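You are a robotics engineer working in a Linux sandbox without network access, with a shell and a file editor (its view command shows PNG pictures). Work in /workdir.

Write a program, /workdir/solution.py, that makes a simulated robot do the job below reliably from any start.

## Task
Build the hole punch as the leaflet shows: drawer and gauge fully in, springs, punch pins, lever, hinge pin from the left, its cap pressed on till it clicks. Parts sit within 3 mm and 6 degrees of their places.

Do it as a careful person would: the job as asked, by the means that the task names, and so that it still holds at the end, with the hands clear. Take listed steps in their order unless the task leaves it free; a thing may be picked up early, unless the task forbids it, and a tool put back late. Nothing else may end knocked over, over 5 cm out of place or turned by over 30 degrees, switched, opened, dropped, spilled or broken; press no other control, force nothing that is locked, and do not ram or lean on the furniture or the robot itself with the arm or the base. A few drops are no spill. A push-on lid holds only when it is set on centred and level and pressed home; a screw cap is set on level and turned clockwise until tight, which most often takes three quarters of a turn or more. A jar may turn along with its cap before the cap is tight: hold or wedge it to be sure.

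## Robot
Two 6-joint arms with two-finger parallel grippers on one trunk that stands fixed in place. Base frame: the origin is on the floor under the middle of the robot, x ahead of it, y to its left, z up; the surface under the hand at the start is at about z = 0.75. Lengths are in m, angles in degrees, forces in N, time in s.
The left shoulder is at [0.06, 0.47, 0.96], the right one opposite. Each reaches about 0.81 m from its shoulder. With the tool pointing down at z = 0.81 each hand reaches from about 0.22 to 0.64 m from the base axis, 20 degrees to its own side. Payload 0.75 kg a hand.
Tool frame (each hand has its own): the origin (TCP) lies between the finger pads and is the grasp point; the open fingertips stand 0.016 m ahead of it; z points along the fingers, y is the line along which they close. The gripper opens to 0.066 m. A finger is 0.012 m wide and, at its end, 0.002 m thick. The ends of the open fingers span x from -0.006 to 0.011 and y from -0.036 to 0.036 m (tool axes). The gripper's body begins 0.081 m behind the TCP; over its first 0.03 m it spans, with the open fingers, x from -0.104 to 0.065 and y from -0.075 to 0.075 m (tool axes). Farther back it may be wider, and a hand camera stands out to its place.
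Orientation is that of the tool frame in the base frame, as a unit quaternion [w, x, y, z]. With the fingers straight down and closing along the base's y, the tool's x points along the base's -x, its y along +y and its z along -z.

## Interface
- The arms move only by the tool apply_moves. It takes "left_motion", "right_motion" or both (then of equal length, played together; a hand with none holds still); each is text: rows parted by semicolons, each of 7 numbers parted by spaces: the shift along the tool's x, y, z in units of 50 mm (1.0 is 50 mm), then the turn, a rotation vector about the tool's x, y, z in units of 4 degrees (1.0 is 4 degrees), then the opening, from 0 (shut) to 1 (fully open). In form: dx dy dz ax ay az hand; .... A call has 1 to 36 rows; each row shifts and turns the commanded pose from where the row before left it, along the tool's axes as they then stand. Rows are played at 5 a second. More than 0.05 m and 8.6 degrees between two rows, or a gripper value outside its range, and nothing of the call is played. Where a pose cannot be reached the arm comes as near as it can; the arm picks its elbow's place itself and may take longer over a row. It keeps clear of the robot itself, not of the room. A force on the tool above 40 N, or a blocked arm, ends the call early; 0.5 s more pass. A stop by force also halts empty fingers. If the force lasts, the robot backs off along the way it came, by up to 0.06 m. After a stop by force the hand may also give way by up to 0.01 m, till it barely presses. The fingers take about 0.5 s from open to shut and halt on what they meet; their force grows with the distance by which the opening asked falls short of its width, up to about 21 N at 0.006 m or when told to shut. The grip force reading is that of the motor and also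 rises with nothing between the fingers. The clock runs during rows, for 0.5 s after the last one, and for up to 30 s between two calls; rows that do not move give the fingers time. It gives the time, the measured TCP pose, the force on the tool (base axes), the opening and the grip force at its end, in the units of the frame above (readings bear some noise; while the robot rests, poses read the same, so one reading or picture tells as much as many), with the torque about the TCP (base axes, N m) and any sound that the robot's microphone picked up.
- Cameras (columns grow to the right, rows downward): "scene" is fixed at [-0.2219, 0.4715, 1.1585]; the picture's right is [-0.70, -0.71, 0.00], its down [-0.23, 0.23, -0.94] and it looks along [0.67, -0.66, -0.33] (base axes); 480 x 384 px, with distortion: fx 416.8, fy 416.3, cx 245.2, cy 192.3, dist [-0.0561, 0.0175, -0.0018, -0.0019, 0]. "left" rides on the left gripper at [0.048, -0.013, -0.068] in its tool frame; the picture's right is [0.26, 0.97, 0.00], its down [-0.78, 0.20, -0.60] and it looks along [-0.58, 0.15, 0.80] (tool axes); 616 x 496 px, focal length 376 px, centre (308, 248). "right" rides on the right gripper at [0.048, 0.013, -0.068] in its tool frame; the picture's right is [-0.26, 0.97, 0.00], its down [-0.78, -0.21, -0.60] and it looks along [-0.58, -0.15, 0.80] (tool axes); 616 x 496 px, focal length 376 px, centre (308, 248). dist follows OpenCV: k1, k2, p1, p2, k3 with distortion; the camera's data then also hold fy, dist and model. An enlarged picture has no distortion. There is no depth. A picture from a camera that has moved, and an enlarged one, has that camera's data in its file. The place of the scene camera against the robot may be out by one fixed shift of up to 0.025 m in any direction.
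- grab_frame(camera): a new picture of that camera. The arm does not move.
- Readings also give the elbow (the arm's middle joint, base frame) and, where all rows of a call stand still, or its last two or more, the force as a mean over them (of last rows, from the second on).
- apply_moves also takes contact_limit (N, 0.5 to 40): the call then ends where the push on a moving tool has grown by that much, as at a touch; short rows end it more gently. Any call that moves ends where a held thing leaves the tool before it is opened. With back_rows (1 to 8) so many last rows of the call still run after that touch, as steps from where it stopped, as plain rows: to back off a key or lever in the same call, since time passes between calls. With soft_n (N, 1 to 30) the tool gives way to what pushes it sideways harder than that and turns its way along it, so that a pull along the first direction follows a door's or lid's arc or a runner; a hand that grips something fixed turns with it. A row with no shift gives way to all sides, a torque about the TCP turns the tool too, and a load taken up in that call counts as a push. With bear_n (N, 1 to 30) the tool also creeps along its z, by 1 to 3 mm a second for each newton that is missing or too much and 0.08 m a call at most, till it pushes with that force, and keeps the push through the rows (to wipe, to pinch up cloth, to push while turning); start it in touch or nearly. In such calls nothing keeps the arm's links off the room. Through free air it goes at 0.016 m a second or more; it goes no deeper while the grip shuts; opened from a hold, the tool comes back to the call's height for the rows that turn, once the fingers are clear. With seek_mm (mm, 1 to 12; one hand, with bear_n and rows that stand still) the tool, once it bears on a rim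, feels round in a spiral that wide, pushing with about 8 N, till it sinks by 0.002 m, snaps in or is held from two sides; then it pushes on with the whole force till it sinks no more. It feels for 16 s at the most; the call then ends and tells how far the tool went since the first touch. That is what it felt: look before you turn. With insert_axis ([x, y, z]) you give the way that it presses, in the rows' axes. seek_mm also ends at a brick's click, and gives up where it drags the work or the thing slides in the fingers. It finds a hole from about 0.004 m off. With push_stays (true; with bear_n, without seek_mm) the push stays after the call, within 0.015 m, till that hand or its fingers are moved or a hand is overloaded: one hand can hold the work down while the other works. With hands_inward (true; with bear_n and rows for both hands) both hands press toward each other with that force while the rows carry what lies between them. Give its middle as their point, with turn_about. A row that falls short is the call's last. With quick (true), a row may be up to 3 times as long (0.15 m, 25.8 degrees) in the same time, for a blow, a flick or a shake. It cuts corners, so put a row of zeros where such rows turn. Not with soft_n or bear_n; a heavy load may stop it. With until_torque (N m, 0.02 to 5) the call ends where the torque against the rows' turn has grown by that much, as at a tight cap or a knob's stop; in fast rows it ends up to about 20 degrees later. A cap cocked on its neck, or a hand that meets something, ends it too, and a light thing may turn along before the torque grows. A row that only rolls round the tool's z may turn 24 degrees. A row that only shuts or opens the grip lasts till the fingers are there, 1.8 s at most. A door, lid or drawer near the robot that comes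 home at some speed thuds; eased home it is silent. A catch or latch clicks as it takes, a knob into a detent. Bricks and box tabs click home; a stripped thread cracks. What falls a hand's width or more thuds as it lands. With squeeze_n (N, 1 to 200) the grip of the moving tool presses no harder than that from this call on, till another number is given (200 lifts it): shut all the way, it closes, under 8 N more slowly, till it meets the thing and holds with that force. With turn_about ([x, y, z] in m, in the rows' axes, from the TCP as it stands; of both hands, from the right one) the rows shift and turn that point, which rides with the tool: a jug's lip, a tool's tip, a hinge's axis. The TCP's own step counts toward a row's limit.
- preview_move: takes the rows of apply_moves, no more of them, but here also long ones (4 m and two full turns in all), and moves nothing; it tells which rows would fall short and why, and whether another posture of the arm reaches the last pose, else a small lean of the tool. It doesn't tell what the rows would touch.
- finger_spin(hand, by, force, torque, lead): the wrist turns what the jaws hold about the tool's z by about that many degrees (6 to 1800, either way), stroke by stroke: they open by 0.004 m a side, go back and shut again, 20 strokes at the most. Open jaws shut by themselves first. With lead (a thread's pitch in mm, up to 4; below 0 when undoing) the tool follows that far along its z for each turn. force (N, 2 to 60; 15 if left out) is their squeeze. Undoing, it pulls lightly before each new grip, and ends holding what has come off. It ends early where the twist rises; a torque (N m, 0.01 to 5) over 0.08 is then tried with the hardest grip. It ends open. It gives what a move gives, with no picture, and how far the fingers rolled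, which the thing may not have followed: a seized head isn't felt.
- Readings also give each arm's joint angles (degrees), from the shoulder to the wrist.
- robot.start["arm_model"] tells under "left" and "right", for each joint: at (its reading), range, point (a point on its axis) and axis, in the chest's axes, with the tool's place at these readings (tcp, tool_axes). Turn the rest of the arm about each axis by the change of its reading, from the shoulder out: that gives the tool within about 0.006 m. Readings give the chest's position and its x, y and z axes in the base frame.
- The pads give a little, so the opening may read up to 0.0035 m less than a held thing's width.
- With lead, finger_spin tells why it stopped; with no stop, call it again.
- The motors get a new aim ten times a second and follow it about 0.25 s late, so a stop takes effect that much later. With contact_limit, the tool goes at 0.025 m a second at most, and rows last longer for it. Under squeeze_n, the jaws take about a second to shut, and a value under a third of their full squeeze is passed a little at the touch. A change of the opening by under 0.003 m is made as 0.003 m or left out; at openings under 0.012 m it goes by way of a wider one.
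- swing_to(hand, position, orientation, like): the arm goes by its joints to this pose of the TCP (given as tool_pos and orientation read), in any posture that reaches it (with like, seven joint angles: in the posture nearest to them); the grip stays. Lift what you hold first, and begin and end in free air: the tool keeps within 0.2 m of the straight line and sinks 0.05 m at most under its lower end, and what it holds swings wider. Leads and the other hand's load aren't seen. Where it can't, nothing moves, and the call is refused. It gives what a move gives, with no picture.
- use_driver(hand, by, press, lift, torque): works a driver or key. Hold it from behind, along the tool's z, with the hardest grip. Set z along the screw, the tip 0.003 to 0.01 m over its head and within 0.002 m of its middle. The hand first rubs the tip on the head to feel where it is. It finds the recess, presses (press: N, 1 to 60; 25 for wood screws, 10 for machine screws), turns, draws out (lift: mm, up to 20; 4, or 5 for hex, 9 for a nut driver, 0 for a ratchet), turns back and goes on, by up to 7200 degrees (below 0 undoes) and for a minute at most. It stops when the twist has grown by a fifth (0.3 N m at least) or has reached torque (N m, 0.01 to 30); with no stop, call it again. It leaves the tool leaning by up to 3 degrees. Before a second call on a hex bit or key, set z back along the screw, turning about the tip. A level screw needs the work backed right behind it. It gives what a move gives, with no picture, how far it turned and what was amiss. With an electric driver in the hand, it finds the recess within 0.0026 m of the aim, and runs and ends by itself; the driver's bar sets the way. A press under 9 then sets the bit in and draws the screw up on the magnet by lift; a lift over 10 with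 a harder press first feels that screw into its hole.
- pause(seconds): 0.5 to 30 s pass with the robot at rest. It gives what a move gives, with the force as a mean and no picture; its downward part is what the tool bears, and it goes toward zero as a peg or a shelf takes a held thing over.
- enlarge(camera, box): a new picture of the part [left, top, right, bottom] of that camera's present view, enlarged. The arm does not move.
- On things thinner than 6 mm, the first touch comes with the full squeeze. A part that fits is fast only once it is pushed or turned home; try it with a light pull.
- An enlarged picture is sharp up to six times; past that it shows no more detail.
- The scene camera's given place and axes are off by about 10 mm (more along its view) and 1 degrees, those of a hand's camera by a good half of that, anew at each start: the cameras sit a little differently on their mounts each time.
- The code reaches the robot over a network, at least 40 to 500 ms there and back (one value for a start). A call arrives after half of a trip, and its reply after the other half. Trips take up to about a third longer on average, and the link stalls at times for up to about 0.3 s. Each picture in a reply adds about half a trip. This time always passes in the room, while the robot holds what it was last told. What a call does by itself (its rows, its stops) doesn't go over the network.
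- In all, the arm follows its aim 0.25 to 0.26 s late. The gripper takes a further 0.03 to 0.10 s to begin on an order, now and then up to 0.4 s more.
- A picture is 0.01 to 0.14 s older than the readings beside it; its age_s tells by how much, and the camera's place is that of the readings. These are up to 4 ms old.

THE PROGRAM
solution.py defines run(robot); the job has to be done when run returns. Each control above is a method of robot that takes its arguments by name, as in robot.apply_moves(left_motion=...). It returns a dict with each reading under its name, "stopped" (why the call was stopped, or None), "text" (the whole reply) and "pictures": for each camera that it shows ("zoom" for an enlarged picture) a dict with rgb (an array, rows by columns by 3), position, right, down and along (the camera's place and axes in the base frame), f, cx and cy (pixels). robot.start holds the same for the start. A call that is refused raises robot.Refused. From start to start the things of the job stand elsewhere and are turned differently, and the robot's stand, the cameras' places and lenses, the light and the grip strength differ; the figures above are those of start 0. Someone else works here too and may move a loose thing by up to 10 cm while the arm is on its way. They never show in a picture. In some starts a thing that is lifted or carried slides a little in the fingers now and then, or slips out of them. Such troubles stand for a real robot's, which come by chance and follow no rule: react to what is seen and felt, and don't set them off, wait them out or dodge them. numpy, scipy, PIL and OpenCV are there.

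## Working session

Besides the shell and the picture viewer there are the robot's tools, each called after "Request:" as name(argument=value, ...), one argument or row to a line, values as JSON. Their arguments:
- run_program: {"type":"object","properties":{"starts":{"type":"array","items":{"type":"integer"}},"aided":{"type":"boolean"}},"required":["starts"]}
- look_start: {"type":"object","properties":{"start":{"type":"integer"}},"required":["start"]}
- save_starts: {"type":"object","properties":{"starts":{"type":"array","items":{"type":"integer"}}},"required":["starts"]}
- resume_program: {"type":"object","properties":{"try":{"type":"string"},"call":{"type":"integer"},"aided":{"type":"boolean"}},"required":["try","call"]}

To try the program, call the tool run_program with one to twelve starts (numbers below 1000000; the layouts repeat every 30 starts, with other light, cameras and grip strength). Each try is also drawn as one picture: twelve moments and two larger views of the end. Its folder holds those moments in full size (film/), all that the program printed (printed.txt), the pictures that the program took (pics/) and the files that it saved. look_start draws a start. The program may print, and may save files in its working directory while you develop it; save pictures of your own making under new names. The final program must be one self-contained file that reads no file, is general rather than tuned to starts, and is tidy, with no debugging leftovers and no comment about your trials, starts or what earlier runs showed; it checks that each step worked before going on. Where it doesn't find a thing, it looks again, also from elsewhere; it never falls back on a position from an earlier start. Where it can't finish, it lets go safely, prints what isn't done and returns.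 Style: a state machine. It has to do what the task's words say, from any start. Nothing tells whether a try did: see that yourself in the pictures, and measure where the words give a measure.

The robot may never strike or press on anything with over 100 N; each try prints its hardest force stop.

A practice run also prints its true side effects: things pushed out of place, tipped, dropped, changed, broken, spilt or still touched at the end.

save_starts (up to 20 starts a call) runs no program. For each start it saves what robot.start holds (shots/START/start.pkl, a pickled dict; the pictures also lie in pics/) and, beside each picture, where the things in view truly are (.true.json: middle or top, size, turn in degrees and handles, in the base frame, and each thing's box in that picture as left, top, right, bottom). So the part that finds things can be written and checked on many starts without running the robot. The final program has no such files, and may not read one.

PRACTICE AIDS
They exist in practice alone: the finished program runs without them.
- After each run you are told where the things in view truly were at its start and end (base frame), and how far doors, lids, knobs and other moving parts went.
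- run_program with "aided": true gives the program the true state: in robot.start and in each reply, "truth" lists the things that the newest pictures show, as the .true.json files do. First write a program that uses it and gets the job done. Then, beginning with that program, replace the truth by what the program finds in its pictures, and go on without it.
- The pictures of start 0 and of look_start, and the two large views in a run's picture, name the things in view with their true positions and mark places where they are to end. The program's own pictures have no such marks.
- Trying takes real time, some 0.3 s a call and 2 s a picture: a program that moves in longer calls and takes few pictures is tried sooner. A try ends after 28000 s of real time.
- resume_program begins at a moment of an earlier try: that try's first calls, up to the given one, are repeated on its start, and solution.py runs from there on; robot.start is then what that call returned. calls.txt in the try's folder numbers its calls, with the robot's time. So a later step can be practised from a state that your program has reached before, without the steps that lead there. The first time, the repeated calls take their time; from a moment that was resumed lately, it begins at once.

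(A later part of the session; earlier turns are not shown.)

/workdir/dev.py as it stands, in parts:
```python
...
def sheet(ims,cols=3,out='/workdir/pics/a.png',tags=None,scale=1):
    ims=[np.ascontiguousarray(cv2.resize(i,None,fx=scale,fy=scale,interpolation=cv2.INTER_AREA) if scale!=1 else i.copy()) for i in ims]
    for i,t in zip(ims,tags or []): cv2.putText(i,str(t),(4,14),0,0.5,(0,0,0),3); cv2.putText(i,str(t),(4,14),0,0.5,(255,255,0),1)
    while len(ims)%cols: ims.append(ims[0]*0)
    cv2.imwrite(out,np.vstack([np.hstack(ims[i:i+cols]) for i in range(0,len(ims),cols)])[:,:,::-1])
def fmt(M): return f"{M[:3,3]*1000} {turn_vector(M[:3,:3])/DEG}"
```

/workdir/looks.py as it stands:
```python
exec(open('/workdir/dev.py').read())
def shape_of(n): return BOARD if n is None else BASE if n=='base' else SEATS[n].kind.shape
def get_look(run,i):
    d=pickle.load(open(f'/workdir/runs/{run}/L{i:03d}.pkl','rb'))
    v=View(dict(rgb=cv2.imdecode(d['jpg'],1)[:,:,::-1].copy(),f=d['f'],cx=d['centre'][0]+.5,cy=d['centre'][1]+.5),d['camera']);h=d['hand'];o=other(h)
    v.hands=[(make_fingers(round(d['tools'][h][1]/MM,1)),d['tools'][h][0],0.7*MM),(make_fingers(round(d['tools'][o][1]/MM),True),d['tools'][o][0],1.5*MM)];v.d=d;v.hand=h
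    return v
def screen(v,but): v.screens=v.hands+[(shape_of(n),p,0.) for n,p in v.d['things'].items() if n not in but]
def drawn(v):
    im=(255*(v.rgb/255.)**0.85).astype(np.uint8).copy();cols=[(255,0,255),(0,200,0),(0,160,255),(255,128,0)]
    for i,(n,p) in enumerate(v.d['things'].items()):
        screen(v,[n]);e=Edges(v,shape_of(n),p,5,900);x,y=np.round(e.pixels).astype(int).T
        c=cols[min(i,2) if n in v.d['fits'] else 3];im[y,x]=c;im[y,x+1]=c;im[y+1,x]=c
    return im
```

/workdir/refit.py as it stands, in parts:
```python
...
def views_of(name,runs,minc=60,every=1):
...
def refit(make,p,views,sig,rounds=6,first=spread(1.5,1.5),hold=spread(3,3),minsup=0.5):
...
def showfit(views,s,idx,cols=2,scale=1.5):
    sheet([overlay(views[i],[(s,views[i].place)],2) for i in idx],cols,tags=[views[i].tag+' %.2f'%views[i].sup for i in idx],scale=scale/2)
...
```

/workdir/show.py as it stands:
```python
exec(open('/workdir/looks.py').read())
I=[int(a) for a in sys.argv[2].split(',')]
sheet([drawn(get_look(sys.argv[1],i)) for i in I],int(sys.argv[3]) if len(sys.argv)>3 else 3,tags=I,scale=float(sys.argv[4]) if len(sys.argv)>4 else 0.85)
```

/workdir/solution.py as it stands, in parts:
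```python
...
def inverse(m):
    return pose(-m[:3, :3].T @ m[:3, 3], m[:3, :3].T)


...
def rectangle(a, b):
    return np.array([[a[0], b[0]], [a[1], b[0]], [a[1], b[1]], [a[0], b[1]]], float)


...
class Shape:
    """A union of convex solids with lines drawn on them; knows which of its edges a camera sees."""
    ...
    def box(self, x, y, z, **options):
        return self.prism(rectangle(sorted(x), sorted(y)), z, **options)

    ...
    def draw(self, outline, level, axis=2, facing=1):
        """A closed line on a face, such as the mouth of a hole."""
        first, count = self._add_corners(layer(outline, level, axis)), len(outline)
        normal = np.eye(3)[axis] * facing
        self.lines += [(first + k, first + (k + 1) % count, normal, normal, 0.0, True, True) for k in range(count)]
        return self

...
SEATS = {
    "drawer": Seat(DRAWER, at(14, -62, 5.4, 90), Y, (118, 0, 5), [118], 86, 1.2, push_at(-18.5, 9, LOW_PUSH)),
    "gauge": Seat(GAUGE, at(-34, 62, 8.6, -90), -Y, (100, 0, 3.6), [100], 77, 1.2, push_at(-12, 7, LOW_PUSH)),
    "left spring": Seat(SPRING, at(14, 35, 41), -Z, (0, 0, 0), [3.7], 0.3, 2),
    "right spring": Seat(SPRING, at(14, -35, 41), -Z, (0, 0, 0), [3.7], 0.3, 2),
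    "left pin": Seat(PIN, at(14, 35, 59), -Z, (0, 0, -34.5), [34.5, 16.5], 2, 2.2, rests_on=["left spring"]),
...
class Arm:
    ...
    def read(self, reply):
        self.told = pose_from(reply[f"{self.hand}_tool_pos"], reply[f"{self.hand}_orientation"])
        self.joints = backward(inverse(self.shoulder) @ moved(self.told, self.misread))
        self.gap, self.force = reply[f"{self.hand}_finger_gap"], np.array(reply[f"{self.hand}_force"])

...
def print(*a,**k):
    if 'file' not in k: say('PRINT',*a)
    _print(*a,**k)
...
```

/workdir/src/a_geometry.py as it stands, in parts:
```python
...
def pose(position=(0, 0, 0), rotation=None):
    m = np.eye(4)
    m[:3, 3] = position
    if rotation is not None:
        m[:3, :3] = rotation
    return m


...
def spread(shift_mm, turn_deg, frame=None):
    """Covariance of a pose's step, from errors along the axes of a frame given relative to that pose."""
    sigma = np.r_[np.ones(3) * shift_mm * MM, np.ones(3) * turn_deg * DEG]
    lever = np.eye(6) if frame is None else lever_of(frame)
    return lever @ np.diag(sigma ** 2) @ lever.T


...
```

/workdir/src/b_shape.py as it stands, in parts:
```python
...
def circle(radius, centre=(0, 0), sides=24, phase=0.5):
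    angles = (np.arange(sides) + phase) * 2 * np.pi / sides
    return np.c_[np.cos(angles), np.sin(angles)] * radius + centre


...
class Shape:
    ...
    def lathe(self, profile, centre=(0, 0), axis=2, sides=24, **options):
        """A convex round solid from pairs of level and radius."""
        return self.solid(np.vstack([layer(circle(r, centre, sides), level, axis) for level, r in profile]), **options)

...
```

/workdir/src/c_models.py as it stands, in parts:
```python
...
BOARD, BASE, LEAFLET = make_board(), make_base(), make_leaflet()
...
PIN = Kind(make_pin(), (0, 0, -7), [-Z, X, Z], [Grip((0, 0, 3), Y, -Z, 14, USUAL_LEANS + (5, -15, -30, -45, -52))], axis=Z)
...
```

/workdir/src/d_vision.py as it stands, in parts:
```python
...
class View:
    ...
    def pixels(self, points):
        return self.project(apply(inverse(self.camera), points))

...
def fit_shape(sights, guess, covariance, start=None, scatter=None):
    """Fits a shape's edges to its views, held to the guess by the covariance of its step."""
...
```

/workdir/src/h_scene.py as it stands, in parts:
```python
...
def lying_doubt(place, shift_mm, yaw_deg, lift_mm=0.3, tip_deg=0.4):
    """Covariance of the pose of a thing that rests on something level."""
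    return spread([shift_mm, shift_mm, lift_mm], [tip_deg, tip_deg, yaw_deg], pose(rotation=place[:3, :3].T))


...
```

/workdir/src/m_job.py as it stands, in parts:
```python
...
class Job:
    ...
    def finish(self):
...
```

View /workdir/pics/a.png

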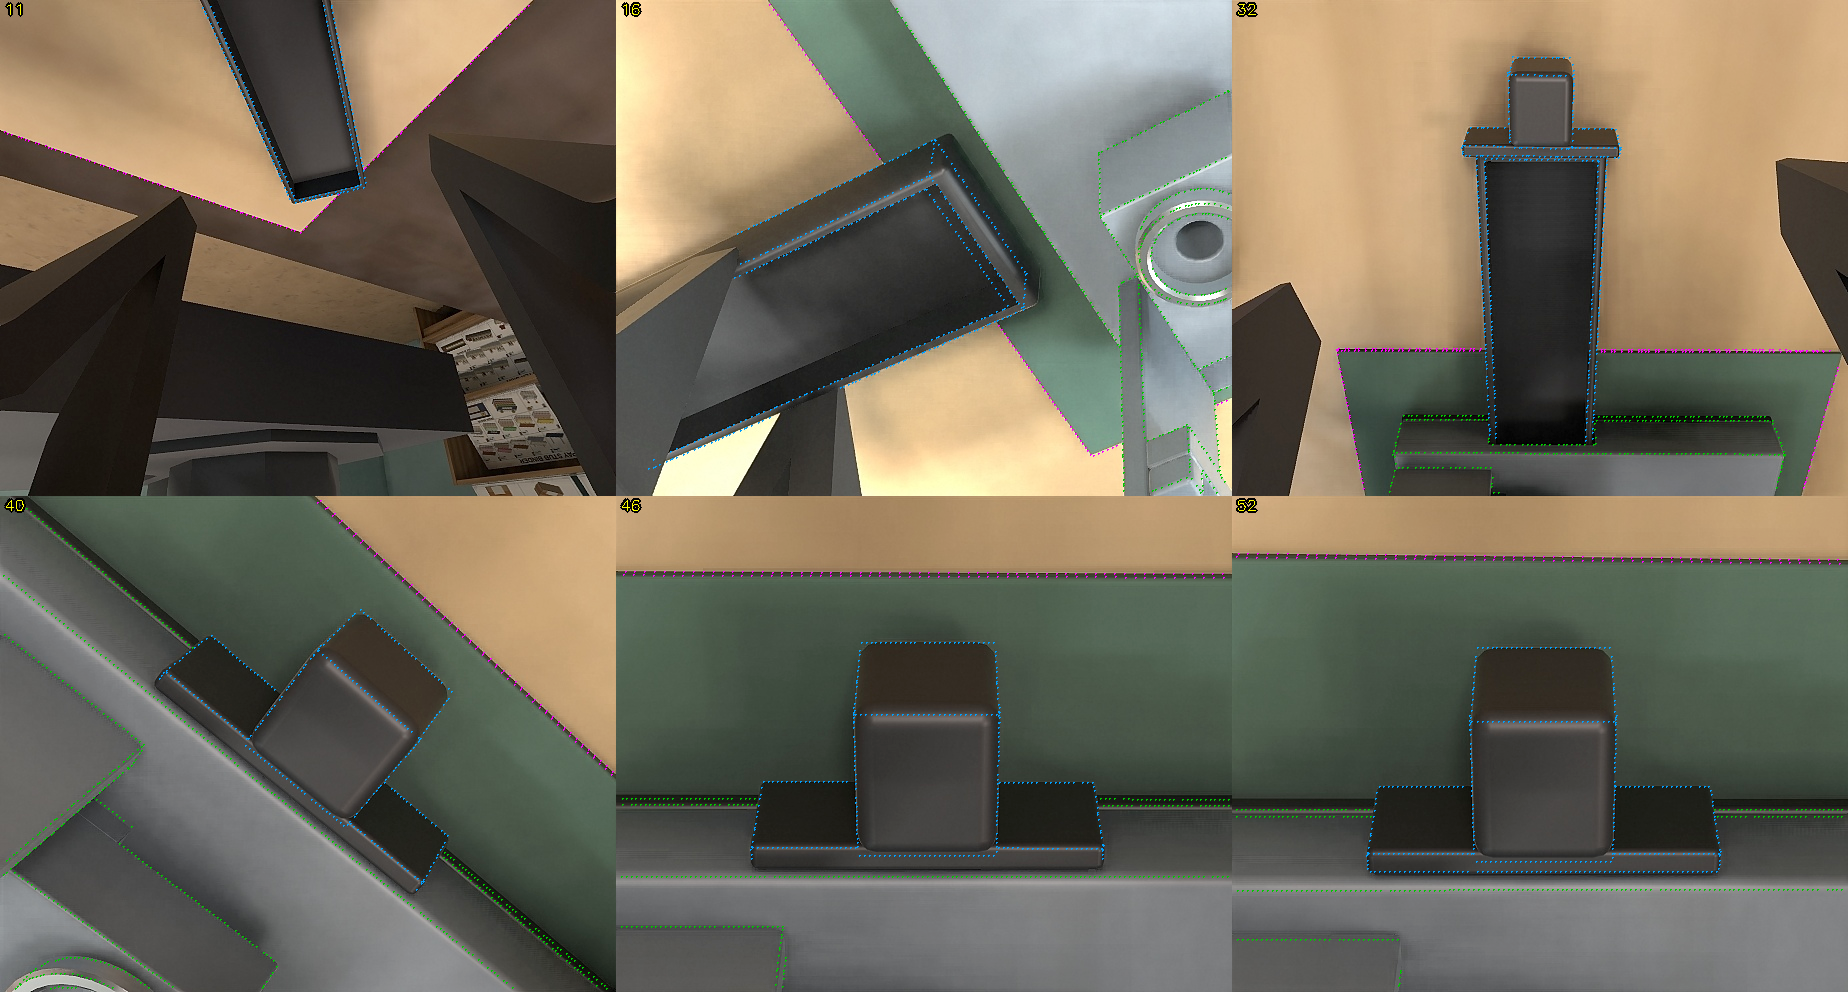

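```bash
cd /workdir; ls -l --time-style=full-iso runs/034_start0 | sed -n '2,5p;$p'; ls -l --time-style=full-iso runs/034_start0/{L001.pkl,L050.pkl,out.txt,film.png} runs/034_start1/{L001.pkl,out.txt,film.png}; ls -l --time-style=full-iso solution.py; tail -3 runs/034_start0/out.txt; tail -3 runs/034_start1/out.txt
cat > r4.py <<'P'
exec(open('/workdir/refit.py').read())
def drawer(p):
    s=Shape().box((0,p['L']),(-p['w'],p['w']),(0,p['h']),bevel=0.8).draw(rectangle((p['i0'],p['i1']),(-p['wi'],p['wi'])),p['h'])
    return s.box((-p['t'],0),(-p['pw'],p['pw']),(p['p0'],p['p1']),bevel=0.8).box((-p['k'],-p['t']),(-p['kw'],p['kw']),(p['k0'],p['k1']),bevel=1.5)
V=views_of('drawer',['034_start0','034_start1'],60);print(len(V))
V=[v for v in V if int(v.tag.split('/')[1])<60]
p,s=refit(drawer,dict(L=119,w=15.35,h=10.5,i0=2,i1=117,wi=13.35,t=2.5,pw=18,p0=-1,p1=14,k=18.5,kw=7,k0=-1,k1=16.8),V,dict(pw=0.1),6)
print([(v.tag,round(float(v.sup),2)) for v in V])
for v in V:
    r=inverse(v.d['things']['base']@SEATS['drawer'].pose)@v.place
    if np.linalg.norm(r[:3,3])<0.1: print(v.tag,fmt(r))
showfit(V,s,[0,2,6,8,20,22],3,1.0)
P
time python3 r4.py
```

```text
-rw-r--r-- 1 agent agent   82916 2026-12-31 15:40:57.152196789 +0000 L001.pkl
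-rw-r--r-- 1 agent agent   87796 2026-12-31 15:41:00.730630539 +0000 L002.pkl
-rw-r--r-- 1 agent agent   82803 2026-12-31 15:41:05.478054364 +0000 L003.pkl
-rw-r--r-- 1 agent agent   80814 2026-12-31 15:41:09.332581411 +0000 L004.pkl
-rw-r--r-- 1 agent agent   19188 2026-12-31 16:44:05.109302494 +0000 track.txt
-rw-r--r-- 1 agent agent   82916 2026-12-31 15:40:57.152196789 +0000 runs/034_start0/L001.pkl
-rw-r--r-- 1 agent agent   57207 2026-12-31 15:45:24.438060367 +0000 runs/034_start0/L050.pkl
-rw-r--r-- 1 agent agent 1213529 1970-01-01 00:00:00.000000000 +0000 runs/034_start0/film.png
-rw-r--r-- 1 agent agent   18437 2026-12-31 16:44:05.115260550 +0000 runs/034_start0/out.txt
-rw-r--r-- 1 agent agent   77987 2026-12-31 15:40:56.950475235 +0000 runs/034_start1/L001.pkl
-rw-r--r-- 1 agent agent 1221487 1970-01-01 00:00:00.000000000 +0000 runs/034_start1/film.png
-rw-r--r-- 1 agent agent   13861 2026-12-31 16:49:40.355925822 +0000 runs/034_start1/out.txt
-rw-r--r-- 1 agent agent 119429 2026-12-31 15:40:14.853140940 +0000 solution.py
[318] ==== S44 finish drawer None cpu 2730 t 1411.5
[318] PRINT Not done: drawer, gauge, left spring, right spring, left pin, right pin, lever, hinge pin, cap
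[318] END cpu 2730 t 1411.5
[274] ==== S36 finish drawer None cpu 3022 t 1400.5
[274] PRINT Not done: drawer, gauge, left spring, right spring, left pin, right pin, lever, hinge pin, cap
[274] END cpu 3022 t 1400.5
44
0 support 0.822 used 44 / 44 step 0.53
1 support 0.844 used 44 / 44 step 0.31
2 support 0.848 used 44 / 44 step 0.24
3 support 0.851 used 44 / 44 step 0.44
4 support 0.854 used 44 / 44 step 0.10
5 support 0.853 used 44 / 44 step 0.05
L=119.40(0.61), w=15.29(0.05), h=10.62(0.11), i0=2.15(0.09), i1=116.39(0.60), wi=13.39(0.04), t=2.65(0.03), pw=17.95(0.05), p0=-0.89(0.23), p1=14.07(0.23), k=18.07(0.08), kw=6.91(0.02), k0=-1.82(0.27), k1=16.48(0.25)
[('034/10', 0.95), ('034/11', 0.97), ('034/12', 0.95), ('034/13', 0.85), ('034/15', 0.85), ('034/16', 0.89), ('034/17', 0.9), ('034/18', 0.89), ('034/19', 0.93), ('034/20', 0.89), ('034/21', 0.92), ('034/22', 0.89), ('034/23', 0.95), ('034/24', 0.92), ('034/25', 0.85), ('034/26', 0.85), ('034/27', 0.86), ('034/28', 0.85), ('034/29', 0.85), ('034/30', 0.76), ('034/31', 0.85), ('034/32', 0.91), ('034/39', 0.88), ('034/40', 0.84), ('034/45', 0.76), ('034/46', 0.86), ('034/51', 0.89), ('034/52', 0.83), ('034/57', 0.85), ('034/58', 0.85), ('034/10', 0.85), ('034/11', 0.84), ('034/12', 0.76), ('034/13', 0.78), ('034/17', 0.85), ('034/18', 0.84), ('034/20', 0.85), ('034/22', 0.86), ('034/24', 0.8), ('034/26', 0.79), ('034/27', 0.75), ('034/28', 0.88), ('034/35', 0.65), ('034/36', 0.74)]
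034/25 [-88.438   0.502  -0.476] [ 0.087 -0.413 -0.247]
034/26 [-87.705  -0.943  -2.162] [ 0.973 -0.997  0.504]
034/27 [-87.088   0.709  -0.543] [-0.057 -0.379 -0.317]
034/28 [-86.938  -0.633  -1.726] [ 0.929 -0.786  0.378]
034/29 [-85.219   0.177  -2.5  ] [-0.469 -0.767 -0.6  ]
034/30 [-86.874  -0.658  -4.563] [ 0.569 -1.633 -0.223]
034/31 [-86.37   -0.194  -2.781] [ 0.214 -1.523 -0.071]
034/32 [-86.126  -0.289  -3.233] [ 0.093 -1.536 -0.045]
034/39 [ 0.576 -0.137 -1.856] [ 0.119 -0.481 -0.43 ]
034/40 [-0.402 -0.188 -0.061] [-0.344 -0.432 -0.146]
034/45 [ 0.1   -0.076 -0.626] [ 0.145 -0.562 -0.224]
034/46 [ 0.108 -0.26  -0.838] [-0.131 -0.075 -0.094]
034/51 [ 0.578  0.016 -1.171] [ 0.354 -0.8   -0.257]
034/52 [-0.665 -0.074 -1.051] [ 0.139 -0.206  0.008]
034/57 [ 0.067  0.169 -0.521] [ 1.164 -0.423 -0.33 ]
034/58 [-0.474 -0.134 -0.266] [-0.179  0.451 -0.162]
034/26 [-86.411  -0.039  -0.016] [ 0.922  0.289 -0.073]
034/27 [-86.642   0.393  -4.722] [ 0.01  -2.414 -0.255]
034/28 [-86.831   0.37   -4.088] [-0.052 -2.22  -0.259]
034/35 [-0.004  0.739 -0.063] [ 2.807 -1.009  0.699]
034/36 [-0.016  0.147 -0.517] [2.119 0.06  0.963]
real	0m13.981s
user	0m19.304s
sys	0m0.472s
```

View /workdir/pics/a.png

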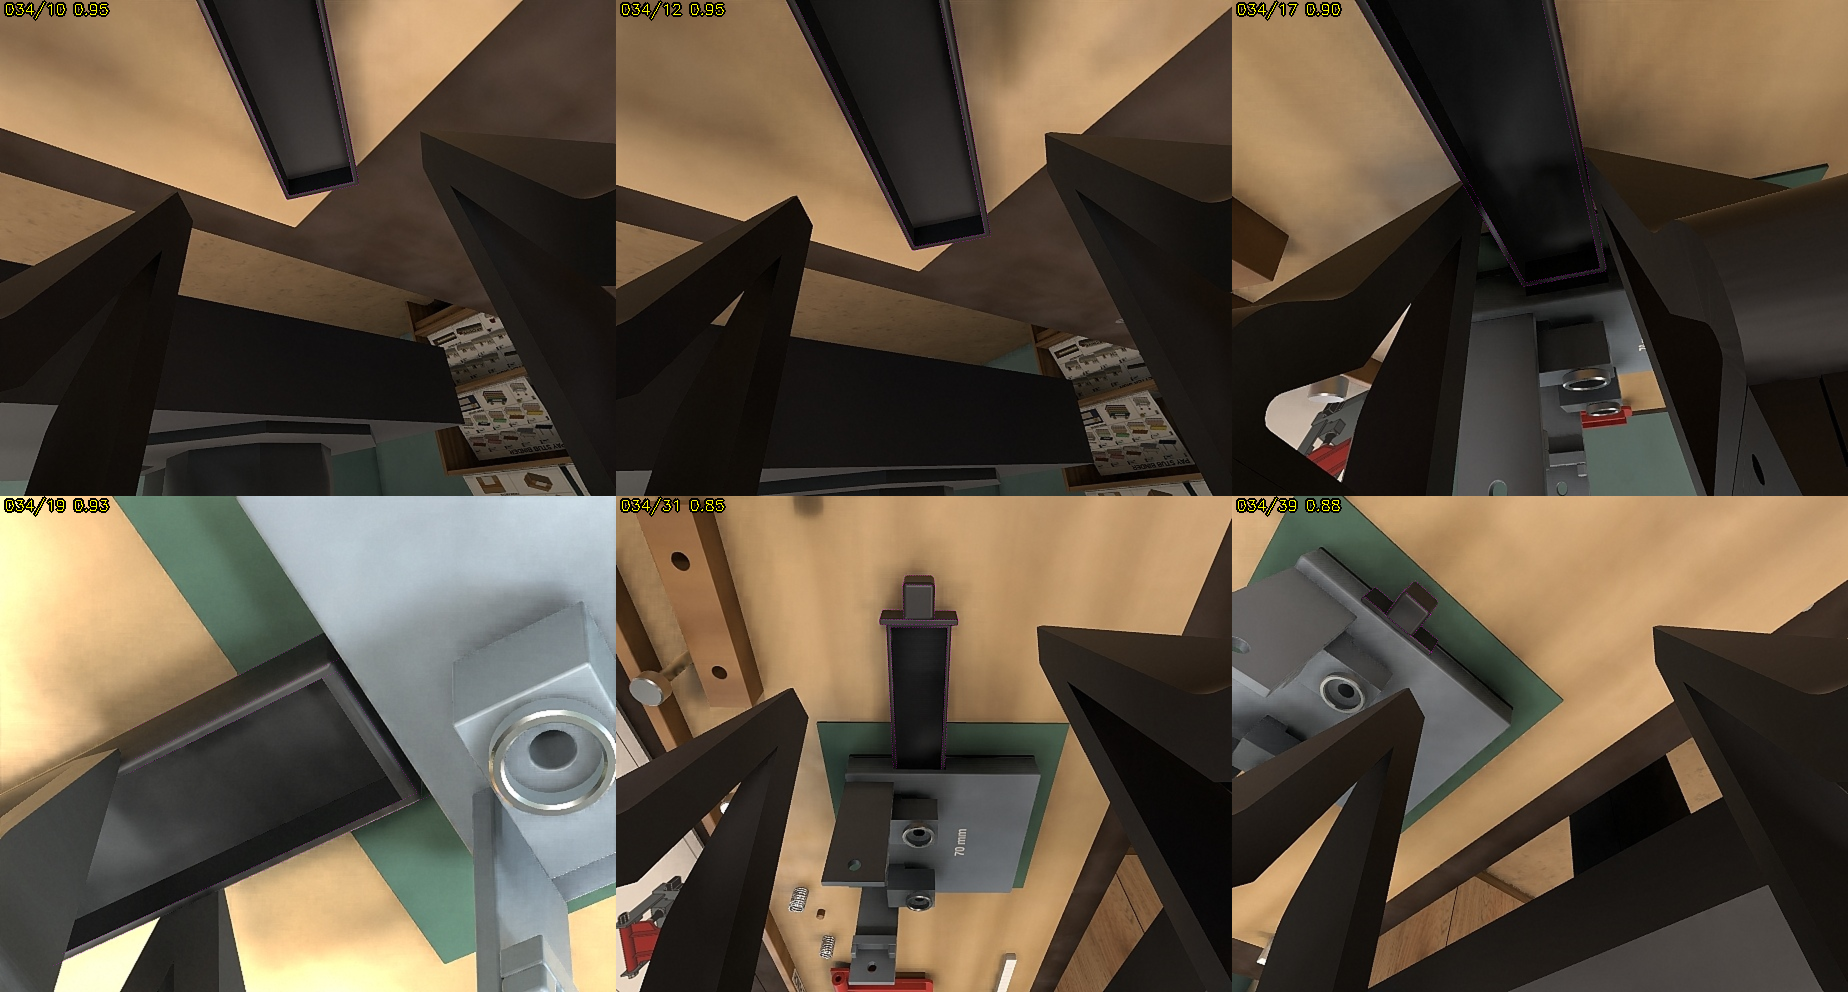

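```bash
cd /workdir; ls runs | tr '\n' ' '; for r in runs/0[23]*; do echo -n "$(basename $r):$(ls $r | grep -c '^L') "; done; cat > r5.py <<'P'
exec(open('/workdir/refit.py').read())
P0=dict(fx=58,fy=61,fz=3.5,bx=58,by=62,bz=20,a0=3,a1=36,ay0=24,ay1=46,az0=24,az1=41,px=25,r=8.9,rz=44.7,ri=7.2,cx0=29,cx1=58,cy0=52,cy1=56,cz=87,ly=45,lz0=61,lz1=67,n0=33.5,n1=54.5,nz=72.7,hr=3.2,hz=78,hx=44,d0=-2,d1=30,dz0=5,dz1=16.2,g0=-40,g1=-28,gz0=8.4,gz1=16.2,sx=14,sy=35)
def base(p,b1=1.5,b2=0.8):
    s = Shape().box((-p['fx'],p['fx']), (-p['fy'],p['fy']), (1,p['fz']), bevel=0.3).box((-p['bx'],p['bx']), (-p['by'],p['by']), (p['fz'],p['bz']), bevel=b1)
    for k in (-1, 1):
        s.box((p['a0'],p['a1']), (k*p['ay0'],k*p['ay1']), (p['az0'],p['az1']), bevel=b2).box((p['px'],p['a1']), (k*p['ay0'],k*p['ay1']), (p['bz'], p['az0']+1), bevel=b2)
        s.lathe([(p['az1'],p['r']), (p['rz'],p['r'])], (p['sx'], k*p['sy'])).draw(circle(p['ri'], (p['sx'], k*p['sy'])), p['rz']+.01)
        s.box((p['cx0'],p['cx1']), (k*p['cy0'],k*p['cy1']), (p['bz'],p['cz']), bevel=b2).box((p['cx0'],p['cx1']), (k*p['ly'],k*p['cy0']), (p['lz0'],p['lz1']), bevel=b2)
        for x in ((p['cx0'],p['n0']), (p['n1'],p['cx1'])):
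            s.box(x, (k*p['ly'],k*p['cy0']), (p['lz1'],p['nz']), bevel=b2)
        s.draw(circle(p['hr'], (p['hx'],p['hz']), 16), k*p['cy1'], 1, k).draw(circle(p['hr'], (p['hx'],p['hz']), 16), k*p['cy0'], 1, -k)
    return s.draw(rectangle((p['d0'],p['d1']), (p['dz0'],p['dz1'])), -p['by'], 1, -1).draw(rectangle((p['g0'],p['g1']), (p['gz0'],p['gz1'])), p['by'], 1, 1)
if __name__=='__main__':
    V=[v for v in views_of('base',['034_start0','034_start1'],300) if int(v.tag.split('/')[1])<60 and v.f>700]
    V+=[v for v in views_of('base',['030_start0'],300,3) if v.f>700]
    print(len(V))
    for v in V:
        f=fit_shape([(v,BASE)],v.place,spread(2,1),v.place,spread(1,.5));v.place=f.pose;v.sup=f.support
    print([(v.tag,round(float(v.sup),2)) for v in V])
    idx=np.linspace(0,len(V)-1,6).astype(int)
    ims=[]
    for i in idx:
        v=V[i];v.d['things']['base']=v.place;ims.append(drawn(v))
    sheet(ims,3,tags=[V[i].tag for i in idx])
P
time python3 r5.py
```

```text
002_start1 004_start0 005_start0 005_start7 006_start0 007_start0 008_start10 008_start3 008_start4 009_start0 009_start7 010_start0 011_start0 012_start0 013_start0 013_start7 014_start0 015_start0 015_start5 016_start11 016_start18 016_start2 016_start6 016_start8 017_start0 018_start0 019_start0 020_start0 021_start0 022_start0 023_start0 024_start0 025_start0 026_start0 027_start0 028_start0 029_start0 030_start0 031_start0 032_start0 033_start0 034_start0 034_start1 020_start0:104 021_start0:0 022_start0:0 023_start0:0 024_start0:19 025_start0:29 026_start0:23 027_start0:55 028_start0:84 029_start0:31 030_start0:61 031_start0:24 032_start0:57 033_start0:3 034_start0:128 034_start1:114 16
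[('034/16', 0.77), ('034/19', 0.76), ('034/21', 0.76), ('034/23', 0.78), ('034/24', 0.74), ('034/25', 0.76), ('034/26', 0.77), ('034/27', 0.75), ('034/28', 0.76), ('034/40', 0.75), ('034/24', 0.73), ('034/26', 0.7), ('034/36', 0.68), ('030/160', 0.81), ('030/163', 0.81), ('030/169', 0.79)]
real	0m5.072s
user	0m6.152s
sys	0m0.367s
```

View /workdir/pics/a.png

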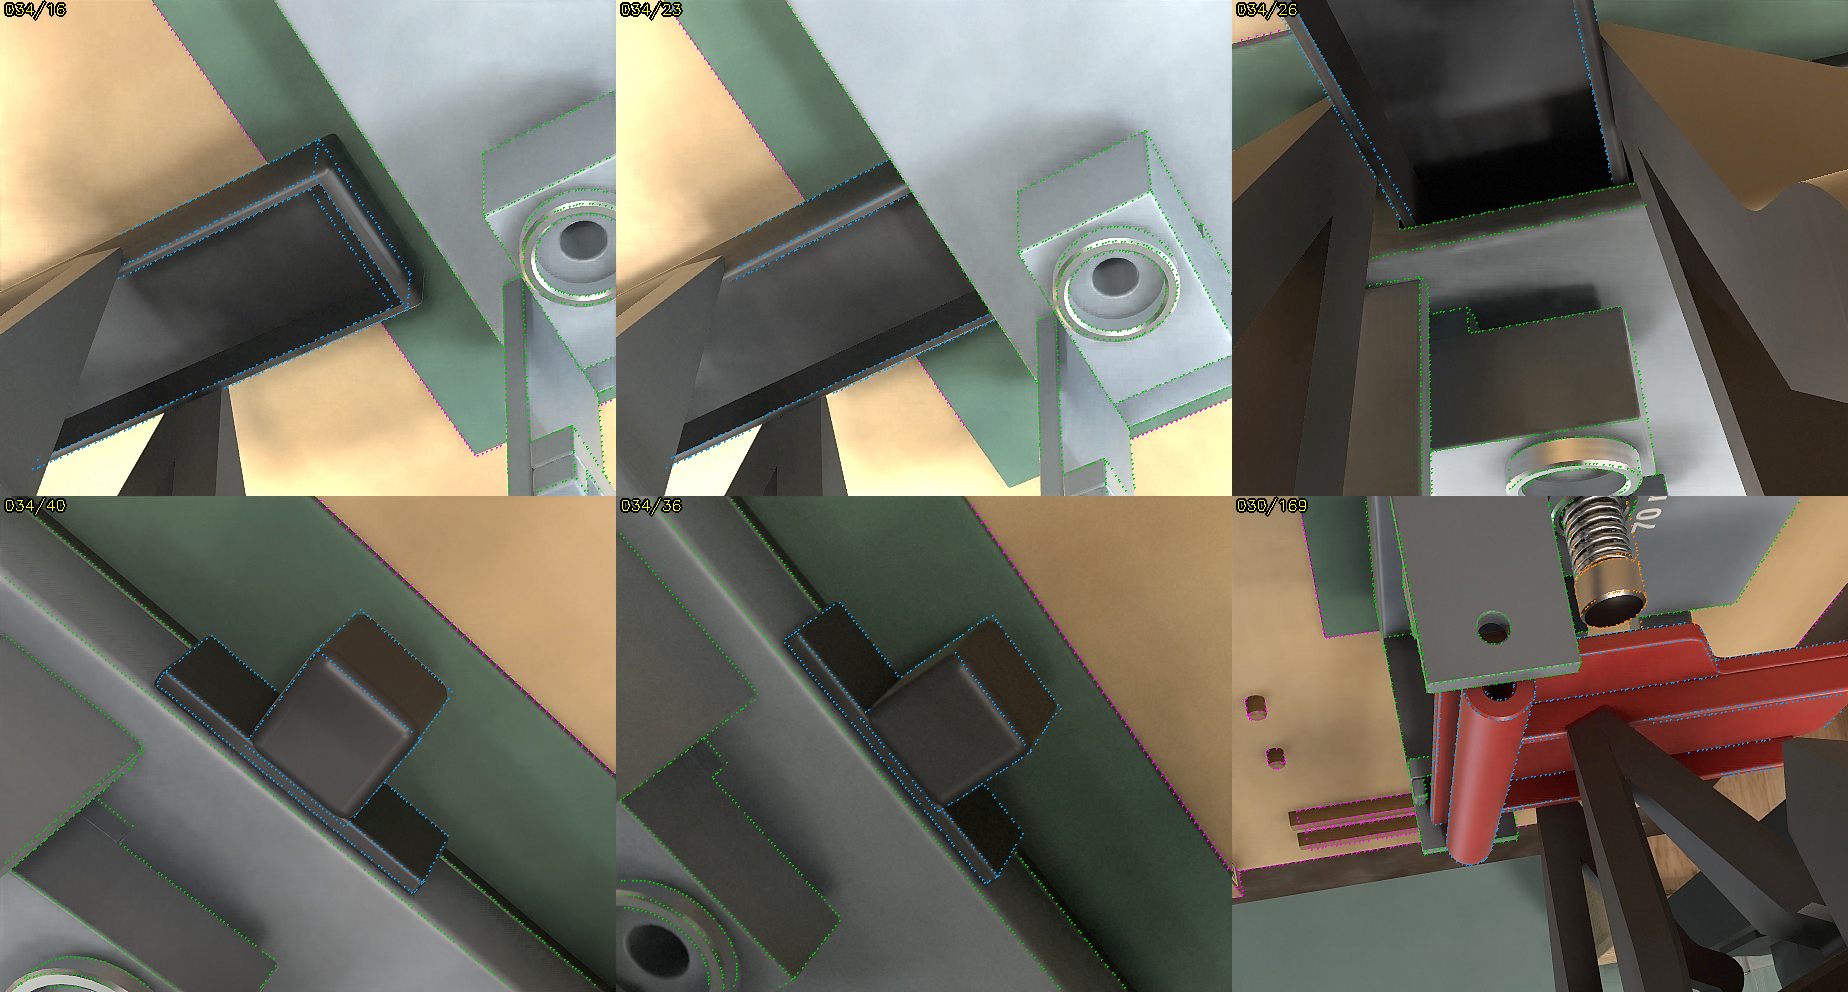

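```bash
cd /workdir; cat > r6.py <<'P'
exec(open('/workdir/r5.py').read().split("if __name__")[0])
V=[v for v in views_of('base',['034_start0','034_start1'],200) if int(v.tag.split('/')[1])<60]
V+=[v for v in views_of('base',['020_start0','027_start0','028_start0','030_start0'],200,3)]
print(len(V),sum(v.f>700 for v in V))
p,s=refit(base,P0,V,dict(bx=0.1,by=0.1,cz=0.2,sx=0.1,sy=0.1),5,spread(0.7,0.4),spread(1.5,1))
print({k:round(float(p[k]-P0[k]),2) for k in p if abs(p[k]-P0[k])>0.15})
pickle.dump(p,open('base.pkl','wb'))
for b1,b2 in((1.5,.8),(1,.8),(2,.8),(2.5,.8),(1.5,.4),(1.5,1.2)):
    s=base(p,b1,b2).finish();print(b1,b2,np.mean([fit_shape([(v,s)],v.place,spread(1,.5),v.place,spread(.2,.1)).support for v in V[::2]]))
P
time python3 r6.py
```

```text
88 43
0 support 0.744 used 88 / 88 step 1.76
1 support 0.750 used 87 / 88 step 0.88
2 support 0.752 used 88 / 88 step 0.24
3 support 0.752 used 88 / 88 step 0.14
4 support 0.756 used 88 / 88 step 0.49
fx=57.70(0.07), fy=61.59(0.08), fz=3.53(0.08), bx=57.98(0.04), by=62.02(0.04), bz=19.89(0.07), a0=2.99(0.04), a1=36.15(0.04), ay0=23.99(0.03), ay1=46.02(0.04), az0=23.80(0.07), az1=40.82(0.07), px=24.84(0.05), r=9.01(0.01), rz=44.86(0.07), ri=7.51(0.02), cx0=29.00(0.04), cx1=58.11(0.05), cy0=51.86(0.04), cy1=55.95(0.04), cz=87.01(0.08), ly=44.98(0.04), lz0=60.80(0.08), lz1=67.16(0.09), n0=33.61(0.09), n1=54.66(0.08), nz=72.62(0.08), hr=3.02(0.03), hz=78.28(0.09), hx=44.01(0.06), d0=-1.82(0.06), d1=30.08(0.06), dz0=3.33(0.18), dz1=16.00(0.07), g0=-40.10(1.35), g1=-27.68(1.04), gz0=6.88(1.00), gz1=18.62(0.93), sx=14.13(0.04), sy=34.94(0.03)
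{'fx': -0.3, 'fy': 0.59, 'az0': -0.2, 'az1': -0.18, 'px': -0.16, 'rz': 0.16, 'ri': 0.31, 'lz0': -0.2, 'lz1': 0.16, 'n1': 0.16, 'hr': -0.18, 'hz': 0.28, 'd0': 0.18, 'dz0': -1.67, 'dz1': -0.2, 'g1': 0.32, 'gz0': -1.52, 'gz1': 2.42}
1.5 0.8 0.7568842627929939
1 0.8 0.7502139713277203
2 0.8 0.7500988882036833
2.5 0.8 0.7486203105227908
1.5 0.4 0.7525002465440523
1.5 1.2 0.7463946674723456
real	0m40.790s
user	1m5.400s
sys	0m0.532s
```

```bash
cd /workdir; python3 show.py 034_start1 1,2,3,4,5 3 1.0; cat > q1.py <<'P'
exec(open('/workdir/looks.py').read())
V=[get_look('034_start1',i) for i in range(1,6)]
for v in V:
    screen(v,[]);print(v.pixels(np.array([[0.146,-0.074,0.034]])))
    f=fit_shape([(v,PIN.shape)],pose([0.146,-0.074,0.0345]),lying_doubt(np.eye(4),3,4,.7,1.5));print(fmt(f.pose),f.support,f.count)
P
python3 q1.py
```

```text
[[122.365 478.933]]
[146.935 -73.81   34.554] [-0.035  0.027  0.009] 0.06399435196701718 19
[[433.345 513.789]]
[146.  -74.   34.5] [0. 0. 0.] 0.0 0
[[412.581 -11.424]]
[146.  -74.   34.5] [0. 0. 0.] 0.0 0
[[594.246  26.626]]
[145.397 -74.405  34.463] [ 0.102  0.152 -0.03 ] 0.7295888679167318 35
[[638.134 474.289]]
[146.  -74.   34.5] [0. 0. 0.] 0.0 0
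```

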